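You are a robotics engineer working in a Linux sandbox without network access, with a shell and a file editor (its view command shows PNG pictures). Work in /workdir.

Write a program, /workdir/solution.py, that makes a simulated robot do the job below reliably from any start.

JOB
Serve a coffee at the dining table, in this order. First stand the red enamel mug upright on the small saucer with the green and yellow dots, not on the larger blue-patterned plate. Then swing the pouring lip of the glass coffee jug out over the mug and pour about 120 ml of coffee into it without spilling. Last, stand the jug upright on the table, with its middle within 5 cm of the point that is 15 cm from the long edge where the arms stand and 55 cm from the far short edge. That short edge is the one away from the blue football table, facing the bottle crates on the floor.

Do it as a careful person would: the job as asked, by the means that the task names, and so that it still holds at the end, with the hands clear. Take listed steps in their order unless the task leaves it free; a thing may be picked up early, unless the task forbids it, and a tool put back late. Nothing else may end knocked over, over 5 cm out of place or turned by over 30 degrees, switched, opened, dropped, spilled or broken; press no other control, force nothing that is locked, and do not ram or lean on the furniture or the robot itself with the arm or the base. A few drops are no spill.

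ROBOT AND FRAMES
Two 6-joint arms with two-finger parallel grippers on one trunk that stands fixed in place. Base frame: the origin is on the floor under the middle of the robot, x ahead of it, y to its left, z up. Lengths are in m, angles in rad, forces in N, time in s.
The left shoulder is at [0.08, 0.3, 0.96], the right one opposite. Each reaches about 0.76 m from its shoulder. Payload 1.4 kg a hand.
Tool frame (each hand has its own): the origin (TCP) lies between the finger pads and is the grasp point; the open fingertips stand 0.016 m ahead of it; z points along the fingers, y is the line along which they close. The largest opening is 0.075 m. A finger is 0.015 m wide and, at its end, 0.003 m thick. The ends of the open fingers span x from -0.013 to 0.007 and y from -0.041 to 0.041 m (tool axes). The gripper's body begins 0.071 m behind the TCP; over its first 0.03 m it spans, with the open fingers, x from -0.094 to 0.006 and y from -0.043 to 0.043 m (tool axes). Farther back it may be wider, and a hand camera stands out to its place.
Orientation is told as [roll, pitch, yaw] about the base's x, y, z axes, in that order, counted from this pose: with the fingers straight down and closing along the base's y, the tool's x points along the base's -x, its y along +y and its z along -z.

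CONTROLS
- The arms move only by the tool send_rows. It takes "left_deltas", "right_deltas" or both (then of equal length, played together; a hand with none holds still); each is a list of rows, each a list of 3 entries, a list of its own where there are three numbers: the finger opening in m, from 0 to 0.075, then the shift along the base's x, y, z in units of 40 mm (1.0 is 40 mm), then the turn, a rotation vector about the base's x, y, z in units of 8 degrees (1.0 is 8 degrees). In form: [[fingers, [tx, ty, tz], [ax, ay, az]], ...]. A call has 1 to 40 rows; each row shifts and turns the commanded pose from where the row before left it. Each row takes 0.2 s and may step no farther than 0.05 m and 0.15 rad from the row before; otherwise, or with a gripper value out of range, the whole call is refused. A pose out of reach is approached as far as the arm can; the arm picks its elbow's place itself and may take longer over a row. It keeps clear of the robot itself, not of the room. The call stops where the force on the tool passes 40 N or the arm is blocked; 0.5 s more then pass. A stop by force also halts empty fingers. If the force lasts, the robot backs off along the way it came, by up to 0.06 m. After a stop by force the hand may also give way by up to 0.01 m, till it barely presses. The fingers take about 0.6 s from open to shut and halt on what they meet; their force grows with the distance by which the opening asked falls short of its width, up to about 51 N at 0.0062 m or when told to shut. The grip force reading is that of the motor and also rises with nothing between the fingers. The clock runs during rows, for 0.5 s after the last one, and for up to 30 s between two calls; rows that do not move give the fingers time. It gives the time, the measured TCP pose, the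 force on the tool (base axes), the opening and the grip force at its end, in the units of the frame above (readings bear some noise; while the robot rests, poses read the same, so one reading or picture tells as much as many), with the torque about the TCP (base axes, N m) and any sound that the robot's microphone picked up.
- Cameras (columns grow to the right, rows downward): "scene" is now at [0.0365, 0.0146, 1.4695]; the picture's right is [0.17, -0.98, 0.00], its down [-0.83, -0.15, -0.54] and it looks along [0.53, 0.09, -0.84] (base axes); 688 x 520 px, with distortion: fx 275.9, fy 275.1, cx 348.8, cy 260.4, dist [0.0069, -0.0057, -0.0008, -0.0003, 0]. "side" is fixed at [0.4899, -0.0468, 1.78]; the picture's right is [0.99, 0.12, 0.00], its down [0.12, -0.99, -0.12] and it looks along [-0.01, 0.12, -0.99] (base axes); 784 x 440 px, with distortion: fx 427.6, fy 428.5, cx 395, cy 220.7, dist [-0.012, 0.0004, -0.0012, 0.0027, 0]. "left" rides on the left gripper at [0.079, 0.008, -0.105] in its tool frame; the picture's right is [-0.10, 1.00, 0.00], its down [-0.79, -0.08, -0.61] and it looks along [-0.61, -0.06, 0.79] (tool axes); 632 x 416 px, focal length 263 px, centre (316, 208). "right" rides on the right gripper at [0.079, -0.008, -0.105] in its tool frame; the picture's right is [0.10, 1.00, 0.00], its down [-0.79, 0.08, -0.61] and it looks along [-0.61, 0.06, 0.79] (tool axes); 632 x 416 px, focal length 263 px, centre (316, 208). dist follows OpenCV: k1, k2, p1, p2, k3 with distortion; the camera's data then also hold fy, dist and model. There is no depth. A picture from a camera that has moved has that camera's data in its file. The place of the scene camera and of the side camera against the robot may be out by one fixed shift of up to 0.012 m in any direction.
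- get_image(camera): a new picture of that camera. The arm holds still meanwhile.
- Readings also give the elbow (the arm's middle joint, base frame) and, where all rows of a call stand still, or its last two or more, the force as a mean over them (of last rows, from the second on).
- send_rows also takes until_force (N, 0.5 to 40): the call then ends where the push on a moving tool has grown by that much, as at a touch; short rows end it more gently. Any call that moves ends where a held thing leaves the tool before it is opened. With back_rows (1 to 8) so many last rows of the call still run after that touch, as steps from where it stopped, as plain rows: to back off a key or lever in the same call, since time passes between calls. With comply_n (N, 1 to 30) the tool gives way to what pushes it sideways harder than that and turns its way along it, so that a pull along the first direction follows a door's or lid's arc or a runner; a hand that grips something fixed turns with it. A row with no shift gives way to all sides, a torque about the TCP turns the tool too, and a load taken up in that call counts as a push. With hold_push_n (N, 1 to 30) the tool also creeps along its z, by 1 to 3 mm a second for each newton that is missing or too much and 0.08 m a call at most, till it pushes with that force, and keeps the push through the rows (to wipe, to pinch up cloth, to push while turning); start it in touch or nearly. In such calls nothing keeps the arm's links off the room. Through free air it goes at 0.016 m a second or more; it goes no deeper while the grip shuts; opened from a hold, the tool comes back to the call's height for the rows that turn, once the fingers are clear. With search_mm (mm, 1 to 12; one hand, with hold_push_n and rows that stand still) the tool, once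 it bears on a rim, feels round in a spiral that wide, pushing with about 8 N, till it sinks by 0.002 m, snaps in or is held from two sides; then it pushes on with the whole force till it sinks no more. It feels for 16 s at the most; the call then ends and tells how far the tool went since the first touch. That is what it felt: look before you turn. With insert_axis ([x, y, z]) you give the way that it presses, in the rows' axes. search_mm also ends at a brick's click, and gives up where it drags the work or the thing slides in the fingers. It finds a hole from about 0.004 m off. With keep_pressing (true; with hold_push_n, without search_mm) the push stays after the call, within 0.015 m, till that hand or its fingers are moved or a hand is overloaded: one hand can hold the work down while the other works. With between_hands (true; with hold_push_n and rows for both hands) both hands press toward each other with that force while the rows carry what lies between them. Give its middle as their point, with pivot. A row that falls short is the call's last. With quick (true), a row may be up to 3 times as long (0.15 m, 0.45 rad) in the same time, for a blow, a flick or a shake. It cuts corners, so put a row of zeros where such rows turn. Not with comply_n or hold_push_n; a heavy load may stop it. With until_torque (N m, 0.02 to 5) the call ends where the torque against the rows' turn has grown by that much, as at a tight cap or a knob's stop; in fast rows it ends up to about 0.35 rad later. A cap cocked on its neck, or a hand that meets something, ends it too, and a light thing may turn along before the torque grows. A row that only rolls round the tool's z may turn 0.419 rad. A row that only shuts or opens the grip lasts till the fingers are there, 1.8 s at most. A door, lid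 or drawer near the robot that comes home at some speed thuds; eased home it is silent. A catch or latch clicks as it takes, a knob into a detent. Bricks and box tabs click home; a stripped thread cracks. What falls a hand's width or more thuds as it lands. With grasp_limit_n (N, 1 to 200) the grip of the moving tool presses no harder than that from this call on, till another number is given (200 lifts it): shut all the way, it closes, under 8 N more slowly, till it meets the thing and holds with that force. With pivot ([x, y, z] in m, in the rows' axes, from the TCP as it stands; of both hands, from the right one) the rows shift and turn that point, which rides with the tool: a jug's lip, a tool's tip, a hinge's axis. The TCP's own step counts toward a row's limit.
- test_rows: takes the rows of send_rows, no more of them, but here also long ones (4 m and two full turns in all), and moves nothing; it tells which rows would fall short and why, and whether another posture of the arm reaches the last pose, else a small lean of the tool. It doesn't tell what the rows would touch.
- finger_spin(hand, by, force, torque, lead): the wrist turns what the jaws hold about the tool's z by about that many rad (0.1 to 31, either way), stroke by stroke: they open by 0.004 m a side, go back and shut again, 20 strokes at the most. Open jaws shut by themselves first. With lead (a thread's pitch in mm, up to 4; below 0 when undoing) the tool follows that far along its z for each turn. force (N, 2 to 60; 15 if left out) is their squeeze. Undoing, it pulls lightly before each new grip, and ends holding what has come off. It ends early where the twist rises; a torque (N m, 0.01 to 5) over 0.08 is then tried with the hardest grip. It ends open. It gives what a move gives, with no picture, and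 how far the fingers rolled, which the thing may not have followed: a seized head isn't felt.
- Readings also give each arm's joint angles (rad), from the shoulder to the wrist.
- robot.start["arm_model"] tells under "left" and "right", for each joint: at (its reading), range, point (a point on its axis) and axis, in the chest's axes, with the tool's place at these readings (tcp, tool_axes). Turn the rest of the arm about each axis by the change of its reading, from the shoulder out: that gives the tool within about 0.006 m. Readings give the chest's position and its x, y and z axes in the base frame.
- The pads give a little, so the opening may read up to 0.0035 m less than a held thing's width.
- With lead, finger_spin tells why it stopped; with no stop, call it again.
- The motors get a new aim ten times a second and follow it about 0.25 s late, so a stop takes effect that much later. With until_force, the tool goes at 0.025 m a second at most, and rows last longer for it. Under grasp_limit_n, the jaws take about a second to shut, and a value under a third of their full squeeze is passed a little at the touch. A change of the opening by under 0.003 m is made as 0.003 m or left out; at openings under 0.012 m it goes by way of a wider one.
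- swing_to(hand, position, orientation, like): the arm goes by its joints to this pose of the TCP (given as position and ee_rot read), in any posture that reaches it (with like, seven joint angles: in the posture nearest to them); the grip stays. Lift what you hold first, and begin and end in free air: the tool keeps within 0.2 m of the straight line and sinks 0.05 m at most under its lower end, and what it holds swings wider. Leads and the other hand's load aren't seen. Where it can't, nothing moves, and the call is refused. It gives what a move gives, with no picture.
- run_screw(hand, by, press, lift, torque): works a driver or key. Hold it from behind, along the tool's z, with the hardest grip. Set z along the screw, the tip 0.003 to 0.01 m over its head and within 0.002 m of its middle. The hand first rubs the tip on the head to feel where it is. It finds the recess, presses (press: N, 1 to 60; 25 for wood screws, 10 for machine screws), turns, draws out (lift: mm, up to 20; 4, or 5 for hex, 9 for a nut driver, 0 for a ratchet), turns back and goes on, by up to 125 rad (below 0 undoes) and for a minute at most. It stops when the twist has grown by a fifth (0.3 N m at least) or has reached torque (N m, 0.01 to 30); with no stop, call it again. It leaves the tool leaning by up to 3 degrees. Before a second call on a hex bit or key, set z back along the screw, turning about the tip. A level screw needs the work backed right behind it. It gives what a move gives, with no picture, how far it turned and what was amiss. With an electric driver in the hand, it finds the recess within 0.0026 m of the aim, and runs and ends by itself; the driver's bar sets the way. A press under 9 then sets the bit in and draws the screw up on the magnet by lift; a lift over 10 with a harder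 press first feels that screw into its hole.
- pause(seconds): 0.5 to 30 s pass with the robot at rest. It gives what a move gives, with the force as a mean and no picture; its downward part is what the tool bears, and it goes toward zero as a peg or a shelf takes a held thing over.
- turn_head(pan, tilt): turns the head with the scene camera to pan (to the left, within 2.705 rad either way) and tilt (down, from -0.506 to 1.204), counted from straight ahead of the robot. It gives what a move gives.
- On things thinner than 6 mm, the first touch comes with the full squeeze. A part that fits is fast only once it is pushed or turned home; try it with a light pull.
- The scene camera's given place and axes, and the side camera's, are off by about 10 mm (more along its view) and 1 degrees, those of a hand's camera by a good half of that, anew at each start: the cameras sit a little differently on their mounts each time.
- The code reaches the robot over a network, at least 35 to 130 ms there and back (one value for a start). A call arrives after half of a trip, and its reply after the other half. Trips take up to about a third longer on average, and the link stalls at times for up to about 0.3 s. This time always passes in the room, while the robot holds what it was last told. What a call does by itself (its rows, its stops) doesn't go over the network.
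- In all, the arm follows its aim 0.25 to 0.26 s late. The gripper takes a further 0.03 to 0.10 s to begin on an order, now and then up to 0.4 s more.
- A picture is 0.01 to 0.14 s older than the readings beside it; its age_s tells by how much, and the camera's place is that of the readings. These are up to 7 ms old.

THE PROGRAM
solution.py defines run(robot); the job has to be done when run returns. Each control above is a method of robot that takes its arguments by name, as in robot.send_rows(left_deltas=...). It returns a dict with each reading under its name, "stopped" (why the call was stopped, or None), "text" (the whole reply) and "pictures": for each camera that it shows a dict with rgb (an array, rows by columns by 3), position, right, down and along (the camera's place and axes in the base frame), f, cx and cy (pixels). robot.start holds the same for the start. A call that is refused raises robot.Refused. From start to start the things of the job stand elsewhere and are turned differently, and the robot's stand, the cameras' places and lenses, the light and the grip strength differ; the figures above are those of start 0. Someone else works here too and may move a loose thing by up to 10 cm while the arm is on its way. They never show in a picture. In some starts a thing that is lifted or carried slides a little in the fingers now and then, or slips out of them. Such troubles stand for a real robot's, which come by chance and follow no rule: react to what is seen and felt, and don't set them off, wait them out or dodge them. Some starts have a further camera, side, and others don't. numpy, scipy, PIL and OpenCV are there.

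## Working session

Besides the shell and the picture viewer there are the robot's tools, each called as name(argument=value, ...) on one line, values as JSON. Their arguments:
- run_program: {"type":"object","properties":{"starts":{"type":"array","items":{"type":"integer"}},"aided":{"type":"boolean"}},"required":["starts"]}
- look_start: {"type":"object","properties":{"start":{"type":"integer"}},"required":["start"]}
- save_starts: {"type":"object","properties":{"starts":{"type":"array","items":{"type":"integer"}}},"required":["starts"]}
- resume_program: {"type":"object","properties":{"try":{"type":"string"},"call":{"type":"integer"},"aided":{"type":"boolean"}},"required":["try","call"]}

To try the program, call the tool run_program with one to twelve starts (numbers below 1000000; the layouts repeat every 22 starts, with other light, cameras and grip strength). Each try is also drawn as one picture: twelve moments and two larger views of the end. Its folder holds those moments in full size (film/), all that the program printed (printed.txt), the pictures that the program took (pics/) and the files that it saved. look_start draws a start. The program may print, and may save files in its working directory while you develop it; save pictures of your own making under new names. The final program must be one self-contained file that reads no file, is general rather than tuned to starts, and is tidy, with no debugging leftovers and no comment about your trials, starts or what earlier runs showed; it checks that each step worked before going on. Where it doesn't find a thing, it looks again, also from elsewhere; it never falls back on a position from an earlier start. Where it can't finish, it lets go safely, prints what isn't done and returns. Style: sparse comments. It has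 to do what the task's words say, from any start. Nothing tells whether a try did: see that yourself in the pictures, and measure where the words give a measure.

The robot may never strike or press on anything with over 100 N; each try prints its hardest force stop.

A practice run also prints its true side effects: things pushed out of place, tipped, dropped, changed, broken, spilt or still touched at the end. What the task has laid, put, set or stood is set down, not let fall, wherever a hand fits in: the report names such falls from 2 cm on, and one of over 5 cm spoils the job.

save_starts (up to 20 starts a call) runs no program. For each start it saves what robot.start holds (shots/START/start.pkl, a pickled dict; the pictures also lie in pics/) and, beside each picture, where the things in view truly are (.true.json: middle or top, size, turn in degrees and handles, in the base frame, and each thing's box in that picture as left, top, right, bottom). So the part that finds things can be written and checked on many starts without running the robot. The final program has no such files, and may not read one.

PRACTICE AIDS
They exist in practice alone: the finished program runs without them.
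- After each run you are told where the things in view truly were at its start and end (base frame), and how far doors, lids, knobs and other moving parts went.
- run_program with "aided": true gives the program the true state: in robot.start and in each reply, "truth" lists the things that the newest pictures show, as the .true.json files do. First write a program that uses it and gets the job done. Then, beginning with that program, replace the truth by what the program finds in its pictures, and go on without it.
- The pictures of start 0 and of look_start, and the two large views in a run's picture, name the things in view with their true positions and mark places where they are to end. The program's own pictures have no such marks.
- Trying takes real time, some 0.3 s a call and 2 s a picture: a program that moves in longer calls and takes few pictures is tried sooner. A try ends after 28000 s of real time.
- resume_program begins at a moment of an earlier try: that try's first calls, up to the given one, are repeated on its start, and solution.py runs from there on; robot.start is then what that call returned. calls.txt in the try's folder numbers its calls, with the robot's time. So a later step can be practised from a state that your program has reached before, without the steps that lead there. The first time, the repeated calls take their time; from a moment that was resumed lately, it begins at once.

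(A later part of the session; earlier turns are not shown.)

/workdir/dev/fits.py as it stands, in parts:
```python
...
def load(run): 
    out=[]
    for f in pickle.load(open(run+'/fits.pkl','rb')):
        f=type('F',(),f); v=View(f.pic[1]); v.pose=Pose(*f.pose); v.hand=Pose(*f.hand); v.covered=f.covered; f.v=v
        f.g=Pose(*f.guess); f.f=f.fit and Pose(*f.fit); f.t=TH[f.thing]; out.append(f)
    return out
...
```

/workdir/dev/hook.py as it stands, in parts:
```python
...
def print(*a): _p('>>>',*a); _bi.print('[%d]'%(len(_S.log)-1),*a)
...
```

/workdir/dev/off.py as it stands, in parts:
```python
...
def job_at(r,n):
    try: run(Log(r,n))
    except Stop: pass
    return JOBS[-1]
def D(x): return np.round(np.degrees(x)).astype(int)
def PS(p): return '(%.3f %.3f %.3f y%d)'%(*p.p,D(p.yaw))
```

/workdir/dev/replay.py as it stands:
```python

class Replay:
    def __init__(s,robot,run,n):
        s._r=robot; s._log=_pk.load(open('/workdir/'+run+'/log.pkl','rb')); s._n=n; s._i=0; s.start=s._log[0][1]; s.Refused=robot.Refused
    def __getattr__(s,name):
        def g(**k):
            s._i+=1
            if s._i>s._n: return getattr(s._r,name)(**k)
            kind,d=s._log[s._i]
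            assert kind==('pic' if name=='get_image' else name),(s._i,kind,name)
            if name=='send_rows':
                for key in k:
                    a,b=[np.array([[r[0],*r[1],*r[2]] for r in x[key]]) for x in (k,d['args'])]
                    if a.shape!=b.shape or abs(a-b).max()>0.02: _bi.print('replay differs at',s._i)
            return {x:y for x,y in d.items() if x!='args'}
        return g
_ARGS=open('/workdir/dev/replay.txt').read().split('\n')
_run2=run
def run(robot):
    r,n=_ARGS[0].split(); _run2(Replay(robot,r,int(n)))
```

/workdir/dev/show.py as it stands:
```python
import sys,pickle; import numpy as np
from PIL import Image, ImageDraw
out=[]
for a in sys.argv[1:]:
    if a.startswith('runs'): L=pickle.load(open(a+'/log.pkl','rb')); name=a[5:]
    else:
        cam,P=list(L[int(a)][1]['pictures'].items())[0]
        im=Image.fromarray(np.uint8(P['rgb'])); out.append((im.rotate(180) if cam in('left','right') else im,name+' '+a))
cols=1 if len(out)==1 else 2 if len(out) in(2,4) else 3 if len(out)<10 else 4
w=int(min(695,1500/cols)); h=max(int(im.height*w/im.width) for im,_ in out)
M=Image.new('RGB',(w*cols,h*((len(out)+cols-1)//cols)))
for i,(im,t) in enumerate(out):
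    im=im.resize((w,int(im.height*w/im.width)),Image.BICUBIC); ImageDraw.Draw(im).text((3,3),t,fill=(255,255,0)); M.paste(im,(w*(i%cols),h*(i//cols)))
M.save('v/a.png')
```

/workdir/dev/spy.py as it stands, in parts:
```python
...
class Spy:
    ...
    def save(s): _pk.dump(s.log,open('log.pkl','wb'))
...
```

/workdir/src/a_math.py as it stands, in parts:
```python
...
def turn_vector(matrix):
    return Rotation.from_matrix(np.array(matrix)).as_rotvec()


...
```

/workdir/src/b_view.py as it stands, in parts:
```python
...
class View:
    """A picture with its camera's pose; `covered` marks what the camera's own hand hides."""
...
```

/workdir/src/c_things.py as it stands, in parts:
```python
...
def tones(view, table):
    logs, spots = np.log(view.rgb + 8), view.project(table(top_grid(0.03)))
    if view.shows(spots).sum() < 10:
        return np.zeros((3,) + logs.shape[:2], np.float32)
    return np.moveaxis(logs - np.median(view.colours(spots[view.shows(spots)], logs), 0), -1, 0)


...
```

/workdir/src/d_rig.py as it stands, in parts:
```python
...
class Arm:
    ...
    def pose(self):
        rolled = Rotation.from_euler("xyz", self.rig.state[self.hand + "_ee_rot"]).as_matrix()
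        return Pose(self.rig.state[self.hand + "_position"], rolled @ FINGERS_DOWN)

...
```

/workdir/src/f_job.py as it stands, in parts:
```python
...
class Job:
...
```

```bash
cd /workdir && cat dev/off.py; cat dev/sub.py; cat dev/rp.sh; python dev/show.py runs/061_start49 12 50 69 107
```

```text
# offline replay: job_at(run, n) runs the current sources on the log and stops before call n+1
import sys,pickle,glob,time,builtins
import os
_s=open(os.environ['OLD']+'/solution.py').read().split('import pickle as _pk')[0] if os.environ.get('OLD') else ''.join(open(f).read() for f in sorted(glob.glob('src/[a-f]_*.py')))
exec(_s)
np.set_printoptions(precision=3,suppress=True,linewidth=200)
class Stop(BaseException): pass
class Log:
    class Refused(Exception): pass
    def __init__(s,run,n): s._log=pickle.load(open(run+'/log.pkl','rb')); s._n=n; s._i=0; s.start=s._log[0][1]
    def __getattr__(s,name):
        def g(**k):
            s._i+=1
            if s._i>s._n or s._i>=len(s._log): raise Stop
            while s._log[s._i][0]=='pic' and (name!='get_image' or s._log[s._i][1]['args']!=k): s._i+=1
            kind,d=s._log[s._i]
            assert kind==('pic' if name=='get_image' else name),(s._i,kind,name)
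            return {x:y for x,y in d.items() if x!='args'}
        return g
JOBS=[]
_init=Job.__init__
def _i2(s,r): _init(s,r); JOBS.append(s)
Job.__init__=_i2
def job_at(r,n):
    try: run(Log(r,n))
    except Stop: pass
    return JOBS[-1]
def D(x): return np.round(np.degrees(x)).astype(int)
def PS(p): return '(%.3f %.3f %.3f y%d)'%(*p.p,D(p.yaw))
def sub(p,*pairs):
    p='/workdir/'+p; s=open(p).read()
    for a,b in pairs:
        assert s.count(a)==1,(p,a,s.count(a)); s=s.replace(a,b)
    open(p,'w').write(s)
def cut(p,a,b,new):
    p='/workdir/'+p; s=open(p).read(); i=s.index(a); j=s.index(b,i+1) if b else len(s)
    open(p,'w').write(s[:i]+new+s[j:])
cd /workdir; printf '%s %s\n%s\n' "$1" "$2" "$4" > dev/replay.txt; ./mk dev/hook.py dev/replay.py $3
```

View /workdir/v/a.png

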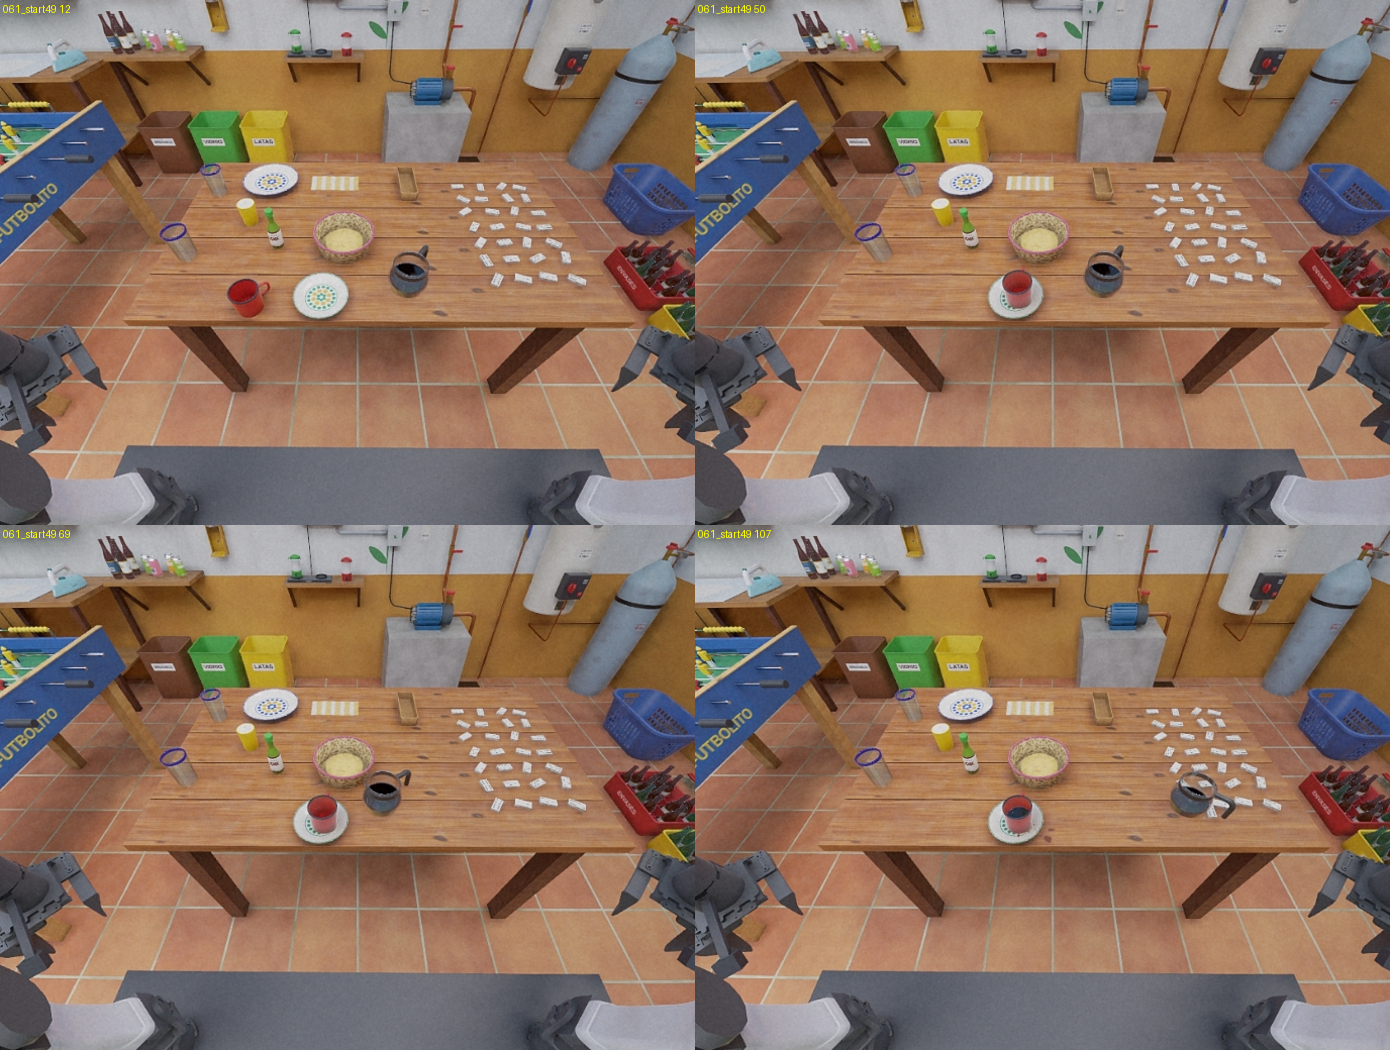

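```bash
cd /workdir && cat > dev/t_room.py <<'EOF'
exec(open('dev/off.py').read())
from PIL import Image
run_,n=sys.argv[1],int(sys.argv[2])
j=job_at(run_,n)
r=j.room
h=np.logical_and.accumulate(r.solid,2).sum(2)
img=np.dstack([np.clip(h*40+(h>0)*80,0,255),r.unseen*120,r.solid[...,0]*120]).astype(np.uint8)[::-1,::-1]
L=pickle.load(open(run_+'/log.pkl','rb'))
k=max(i for i in range(n+1) if L[i][0]=='pic' and 'scene' in L[i][1]['pictures'])
v=View(L[k][1]['pictures']['scene']); v.pose=v.pose@j.rig.head_mount
rr,g,b=tones(v,j.table)
f=cv2.blur(np.hypot((g - 0.55 * rr - 0.45 * b) / 0.08, (rr - b) / 0.22), (3, 3))
a=np.vstack([cv2.resize(np.uint8(v.rgb[140:340,100:650]),None,fx=2,fy=2),cv2.resize(np.dstack([np.uint8(np.clip(f*100,0,255))]*2+[np.uint8(f>1)*255])[140:340,100:650],None,fx=2,fy=2),cv2.resize(img,(1100,700),interpolation=0)])
Image.fromarray(a).save('v/a.png')
EOF
python dev/t_room.py runs/061_start49 70
```

```text
the mug is not where it was expected
```

View /workdir/v/a.png

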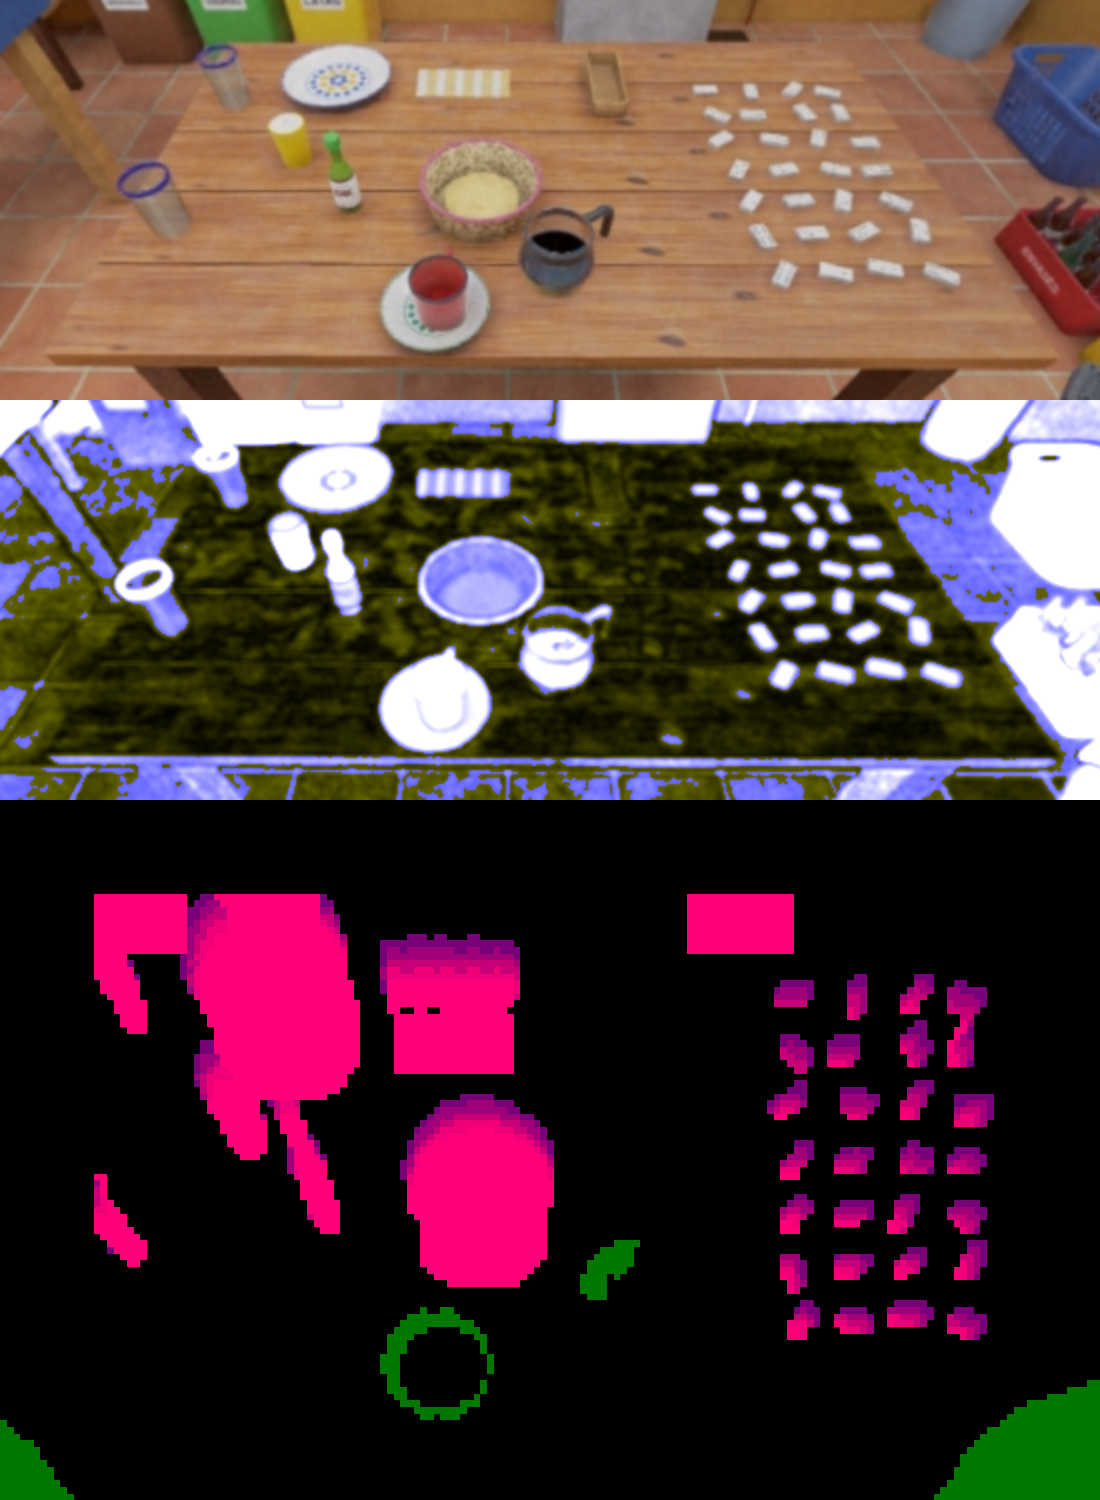

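```bash
cd /workdir && cat > dev/t_put.py <<'EOF'
exec(open('dev/off.py').read())
_c=Job.carry
def c(s,arm,thing,held,route,land):
    print('carry',thing.name,arm.hand,PS(route[0]),'->',PS(route[-1]),'offset',arm.offset,'twist',D(turn_vector(arm.twist.R)),'wedged',D(arm.wedged),'w',arm.width,arm.gripped)
    return _c(s,arm,thing,held,route,land)
Job.carry=c
j=job_at(sys.argv[1],int(sys.argv[2]))
L=pickle.load(open(sys.argv[1]+'/log.pkl','rb'))
for i in range(int(sys.argv[2])-9,int(sys.argv[2])+1):
    k,d=L[i]; T={t['name']:t for t in d.get('truth',[]) or []}
    print(i,k,d.get('right_position'),d.get('right_ee_rot'),d.get('right_width'),T.get('coffee jug',{}).get('centre'),T.get('coffee jug',{}).get('yaw'),T.get('coffee jug',{}).get('tilt'), [ (key,len(v)) for key,v in d['args'].items() if 'delt' in key])
EOF
python dev/t_put.py runs/061_start49 107
```

```text
the mug is not where it was expected
carry mug left (0.605 0.291 0.776 y-48) -> (0.536 0.097 0.813 y-3) offset [ 0.016  0.021 -0.006] twist [3 2 2] wedged 0 w 0.0068 0.0068
carry jug right (0.581 -0.160 0.776 y144) -> (0.611 -0.080 0.760 y130) offset [0.021 0.016 0.003] twist [ 0 -2  2] wedged 0 w 0.0067 0.0067
carry jug right (0.593 -0.068 0.806 y126) -> (0.523 0.059 0.927 y60) offset [0.016 0.011 0.005] twist [-1 -3  0] wedged 0 w 0.0153 0.0153
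carry jug right (0.523 0.059 0.927 y60) -> (0.697 -0.275 0.760 y20) offset [0.016 0.011 0.005] twist [-1 -3  0] wedged 0 w 0.0146 0.0153
98 pic None None None [0.505, 0.022, 0.933] -30.0 48 []
99 send_rows [0.5233, 0.0138, 0.9849] [-1.15, 0.646, 1.695] 0.0146 [0.507, 0.025, 0.921] -31.0 49 [('right_deltas', 18)]
100 pic None None None [0.507, 0.025, 0.921] -31.0 49 []
101 send_rows [0.5115, -0.0196, 1.0324] [-1.751, -0.287, 1.59] 0.0146 [0.523, 0.037, 0.997] -33.0 14 [('right_deltas', 21)]
102 send_rows [0.5115, -0.0198, 1.032] [-1.749, -0.287, 1.589] 0.0146 [0.523, 0.037, 0.997] -33.0 14 [('left_deltas', 18)]
103 send_rows [0.6544, -0.3094, 0.8622] [-1.583, -0.033, 0.857] 0.0144 [0.689, -0.273, 0.817] -73.0 3 [('right_deltas', 39)]
104 send_rows [0.653, -0.3102, 0.8666] [-1.597, -0.087, 0.845] 0.0364 [0.69, -0.273, 0.813] -74.0 0 [('right_deltas', 4)]
105 send_rows [0.6016, -0.2439, 0.8498] [-1.571, -0.007, 0.864] 0.0364 [0.687, -0.271, 0.812] -75.0 0 [('right_deltas', 8)]
106 send_rows [0.2104, -0.472, 0.9696] [-0.005, -0.101, -0.841] 0.0751 [0.607, -0.43, 0.812] -39.0 0 [('right_deltas', 22)]
107 pic None None None [0.607, -0.43, 0.812] -39.0 0 []
```

View /workdir/runs/061_start49/film.png

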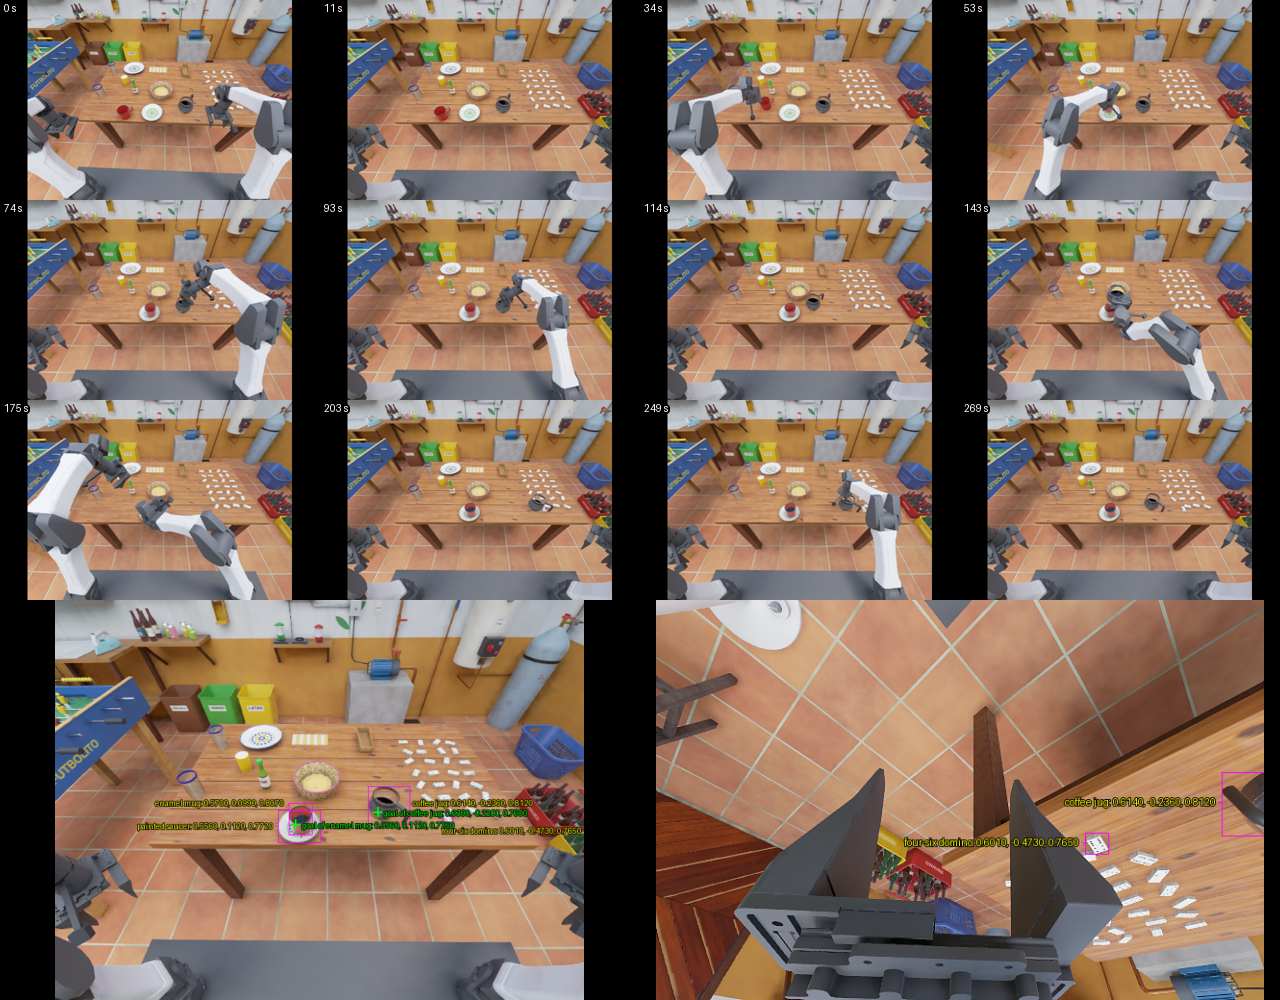

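```bash
cd /workdir && cp -r src old/src6 && python - <<'EOF'
import pickle,numpy as np
from PIL import Image
L=pickle.load(open('runs/061_start45/log.pkl','rb'))
for i in range(26,42):
    k,d=L[i]; T={t['name']:t for t in d.get('truth',[]) or []}
    print(i,k,d.get('left_position'),d.get('left_width'),T.get('enamel mug'))
ims=[]
for i in range(30,42):
    k,d=L[i]
    if k=='pic':
        T={t['name']:t for t in d.get('truth',[]) or []}
        P=d['pictures']['scene']; im=Image.fromarray(np.uint8(P['rgb']))
        c=np.array(T['enamel mug']['centre'])-P['position']; u=P['cx']+P['f']*(c@P['right'])/(c@P['along']); v=P['cy']+P['f']*(c@P['down'])/(c@P['along'])
        ims.append(im.crop((u-50,v-50,u+50,v+50)).resize((300,300),Image.BICUBIC))
M=Image.new('RGB',(300*len(ims),300))
for i,im in enumerate(ims): M.paste(im,(300*i,0))
M.save('v/a.png')
EOF
echo; for f in runs/05[5-9]*/trace.txt runs/06*/trace.txt; do n=$(grep -c "!!.*left the tool" $f); if [ $n -gt 0 ]; then echo $f; grep "took\|!!.*left the tool\|slipped" $f | cut -c1-90; fi; done
```

```text
26 pic None None {'name': 'enamel mug', 'centre': [0.534, 0.272, 0.799], 'size': [0.115, 0.078, 0.078], 'yaw': 64.0, 'tilt': 0, 'foot_top_z': [0.76, 0.838]}
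27 send_rows [0.5008, 0.2287, 0.8232] 0.0055 {'name': 'enamel mug', 'centre': [0.529, 0.273, 0.8], 'size': [0.115, 0.078, 0.078], 'yaw': 70.0, 'tilt': 1, 'foot_top_z': [0.76, 0.84]}
28 pic None None {'name': 'enamel mug', 'centre': [0.529, 0.273, 0.8], 'size': [0.115, 0.078, 0.078], 'yaw': 70.0, 'tilt': 1, 'foot_top_z': [0.76, 0.84]}
29 send_rows [0.5051, 0.1561, 0.8827] 0.0 {'name': 'enamel mug', 'centre': [0.533, 0.217, 0.805], 'size': [0.115, 0.078, 0.078], 'yaw': 56.0, 'tilt': 20, 'foot_top_z': [0.744, 0.865]}
30 send_rows [0.5051, 0.1562, 0.8826] 0.0361 {'name': 'enamel mug', 'centre': [0.533, 0.217, 0.805], 'size': [0.115, 0.078, 0.078], 'yaw': 56.0, 'tilt': 20, 'foot_top_z': [0.744, 0.865]}
31 send_rows [0.4849, 0.194, 0.9477] 0.0361 {'name': 'enamel mug', 'centre': [0.533, 0.217, 0.805], 'size': [0.115, 0.078, 0.078], 'yaw': 56.0, 'tilt': 20, 'foot_top_z': [0.744, 0.865]}
32 send_rows [0.2126, 0.4701, 0.9685] 0.075 {'name': 'enamel mug', 'centre': [0.533, 0.217, 0.805], 'size': [0.115, 0.078, 0.078], 'yaw': 56.0, 'tilt': 20, 'foot_top_z': [0.744, 0.865]}
33 pic None None {'name': 'enamel mug', 'centre': [0.533, 0.217, 0.805], 'size': [0.115, 0.078, 0.078], 'yaw': 56.0, 'tilt': 20, 'foot_top_z': [0.744, 0.865]}
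34 turn_head [0.2125, 0.47, 0.9684] 0.075 {'name': 'enamel mug', 'centre': [0.533, 0.217, 0.805], 'size': [0.115, 0.078, 0.078], 'yaw': 56.0, 'tilt': 20, 'foot_top_z': [0.744, 0.865]}
35 pic None None {'name': 'enamel mug', 'centre': [0.533, 0.217, 0.805], 'size': [0.115, 0.078, 0.078], 'yaw': 56.0, 'tilt': 20, 'foot_top_z': [0.744, 0.865]}
36 turn_head [0.2124, 0.47, 0.9684] 0.075 {'name': 'enamel mug', 'centre': [0.533, 0.217, 0.805], 'size': [0.115, 0.078, 0.078], 'yaw': 56.0, 'tilt': 20, 'foot_top_z': [0.744, 0.865]}
37 pic None None {'name': 'enamel mug', 'centre': [0.533, 0.217, 0.805], 'size': [0.115, 0.078, 0.078], 'yaw': 56.0, 'tilt': 20, 'foot_top_z': [0.744, 0.865]}
38 turn_head [0.2123, 0.4699, 0.9683] 0.075 {'name': 'enamel mug', 'centre': [0.533, 0.217, 0.805], 'size': [0.115, 0.078, 0.078], 'yaw': 56.0, 'tilt': 20, 'foot_top_z': [0.744, 0.865]}
39 pic None None {'name': 'enamel mug', 'centre': [0.533, 0.217, 0.805], 'size': [0.115, 0.078, 0.078], 'yaw': 56.0, 'tilt': 20, 'foot_top_z': [0.744, 0.865]}
40 turn_head [0.2122, 0.4699, 0.9683] 0.075 {'name': 'enamel mug', 'centre': [0.533, 0.217, 0.805], 'size': [0.115, 0.078, 0.078], 'yaw': 56.0, 'tilt': 20, 'foot_top_z': [0.744, 0.865]}
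41 pic None None {'name': 'enamel mug', 'centre': [0.533, 0.217, 0.805], 'size': [0.115, 0.078, 0.078], 'yaw': 56.0, 'tilt': 20, 'foot_top_z': [0.744, 0.865]}

runs/060_start36/trace.txt
[27 31s] took mug left w 0.0052 off [4 2 0] [-3.  2. -0.] offset [-11  -3   0]
[28 35s] !! [('stopp', 'stopped in row 17 (left hand): the held thing left the tool; the c
[46 63s] took mug left w 0.007 off [ 5 -3 -1] [1. 0. 0.] offset [-12  -2  -3]
[76 118s] took jug right w 0.0099 off [ 7 -6  4] [-1. -1.  1.] offset [-10   1   1]
[77 122s] !! [('stopp', 'stopped in row 13 (right hand): the held thing left the tool; the
[94 149s] took jug right w 0.0083 off [4 5 6] [ 0. -0. -2.] offset [-8 -6  5]
[115 187s] took jug right w 0.0148 off [5 3 0] [-1.  0.  0.] offset [-8 -8  8]
[131 218s] took jug right w 0.0151 off [ 6  2 -2] [-1. -1. -1.] offset [-13  -8   9]
[147 248s] took jug right w 0.0091 off [ 5 -6  1] [-0. -0. -0.] offset [-16  -2   2]
[148 251s] !! [('stopp', 'stopped in row 13 (right hand): the held thing left the tool; th
[167 279s] took jug right w 0.0099 off [ 6 -8 -2] [-0. -0. -1.] offset [-19  -2   2]
[186 314s] took jug right w 0.007 off [ 0 -6  2] [-1. -0.  0.] offset [-16   1   2]
[206 350s] took jug right w 0.0153 off [5 3 0] [-1.  1. -1.] offset [-14  -8   7]
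runs/061_start43/trace.txt
[29 34s] took mug left w 0.0065 off [ 4  2 -3] [-2. -0.  0.] offset [8 8 4]
[59 94s] took jug right w 0.0066 off [ 3 -6 -2] [-2.  1. -1.] offset [ 9  8 12]
[79 131s] took jug right w 0.0151 off [3 2 0] [ 0. -1. -3.] offset [-1 -5 18]
[99 166s] took jug right w 0.0151 off [3 2 0] [ 0. -0. -3.] offset [ 0 -6 18]
[116 196s] took jug right w 0.0076 off [ 2 -7  1] [-0.  1.  0.] offset [14  4 14]
[117 200s] !! [('stopp', 'stopped in row 13 (right hand): the held thing left the tool; th
[135 230s] took jug right w 0.0073 off [ 5 -6  0] [-0.  2. -1.] offset [15  7 15]
[153 265s] took jug right w 0.0149 off [2 2 0] [-0. -1. -1.] offset [-3  4 21]
runs/061_start45/trace.txt
[28 30s] took mug left w 0.0055 off [ 1 -5 -1] [ 0. -0.  0.] offset [-14   2  -1]
[29 34s] !! [('stopp', 'stopped in row 15 (left hand): the held thing left the tool; the c
runs/061_start47/trace.txt
[29 31s] took mug left w 0.007 off [-3 -1 -1] [ 2. -1. -1.] offset [ 6 -1 -2]
[56 86s] took jug right w 0.006 off [ 5 -4 -2] [-1.  1. -1.] offset [15  1 -2]
[76 125s] took jug right w 0.0073 off [ 1 -7  0] [ 0.  1. -0.] offset [10 -1 -3]
[77 128s] !! [('stopp', 'stopped in row 11 (right hand): the held thing left the tool; the
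[95 158s] took jug right w 0.0151 off [-1  3  0] [-1. -4. -1.] offset [13 -3 -6]
[102 189s] >>> the load has slipped in the right hand
[115 214s] took jug right w 0.0151 off [2 1 0] [ 0. -1. -1.] offset [16 -4 -4]
runs/061_start49/trace.txt
[35 47s] took mug left w 0.0068 off [3 1 0] [-0. -0.  0.] offset [16 21 -6]
[64 100s] took jug right w 0.0067 off [-1 -3  3] [-2.  1.  1.] offset [21 16  3]
[82 136s] took jug right w 0.0153 off [ 2  3 -1] [-1. -1. -0.] offset [16 11  5]
[122 224s] took jug right w 0.0056 off [ 2 -5 -1] [ 0.  0. -2.] offset [20 18  3]
[123 228s] !! [('stopp', 'stopped in row 15 (right hand): the held thing left the tool; th
[140 254s] took jug right w 0.0072 off [-1 -1  2] [-1.  1.  2.] offset [26 20  0]
```

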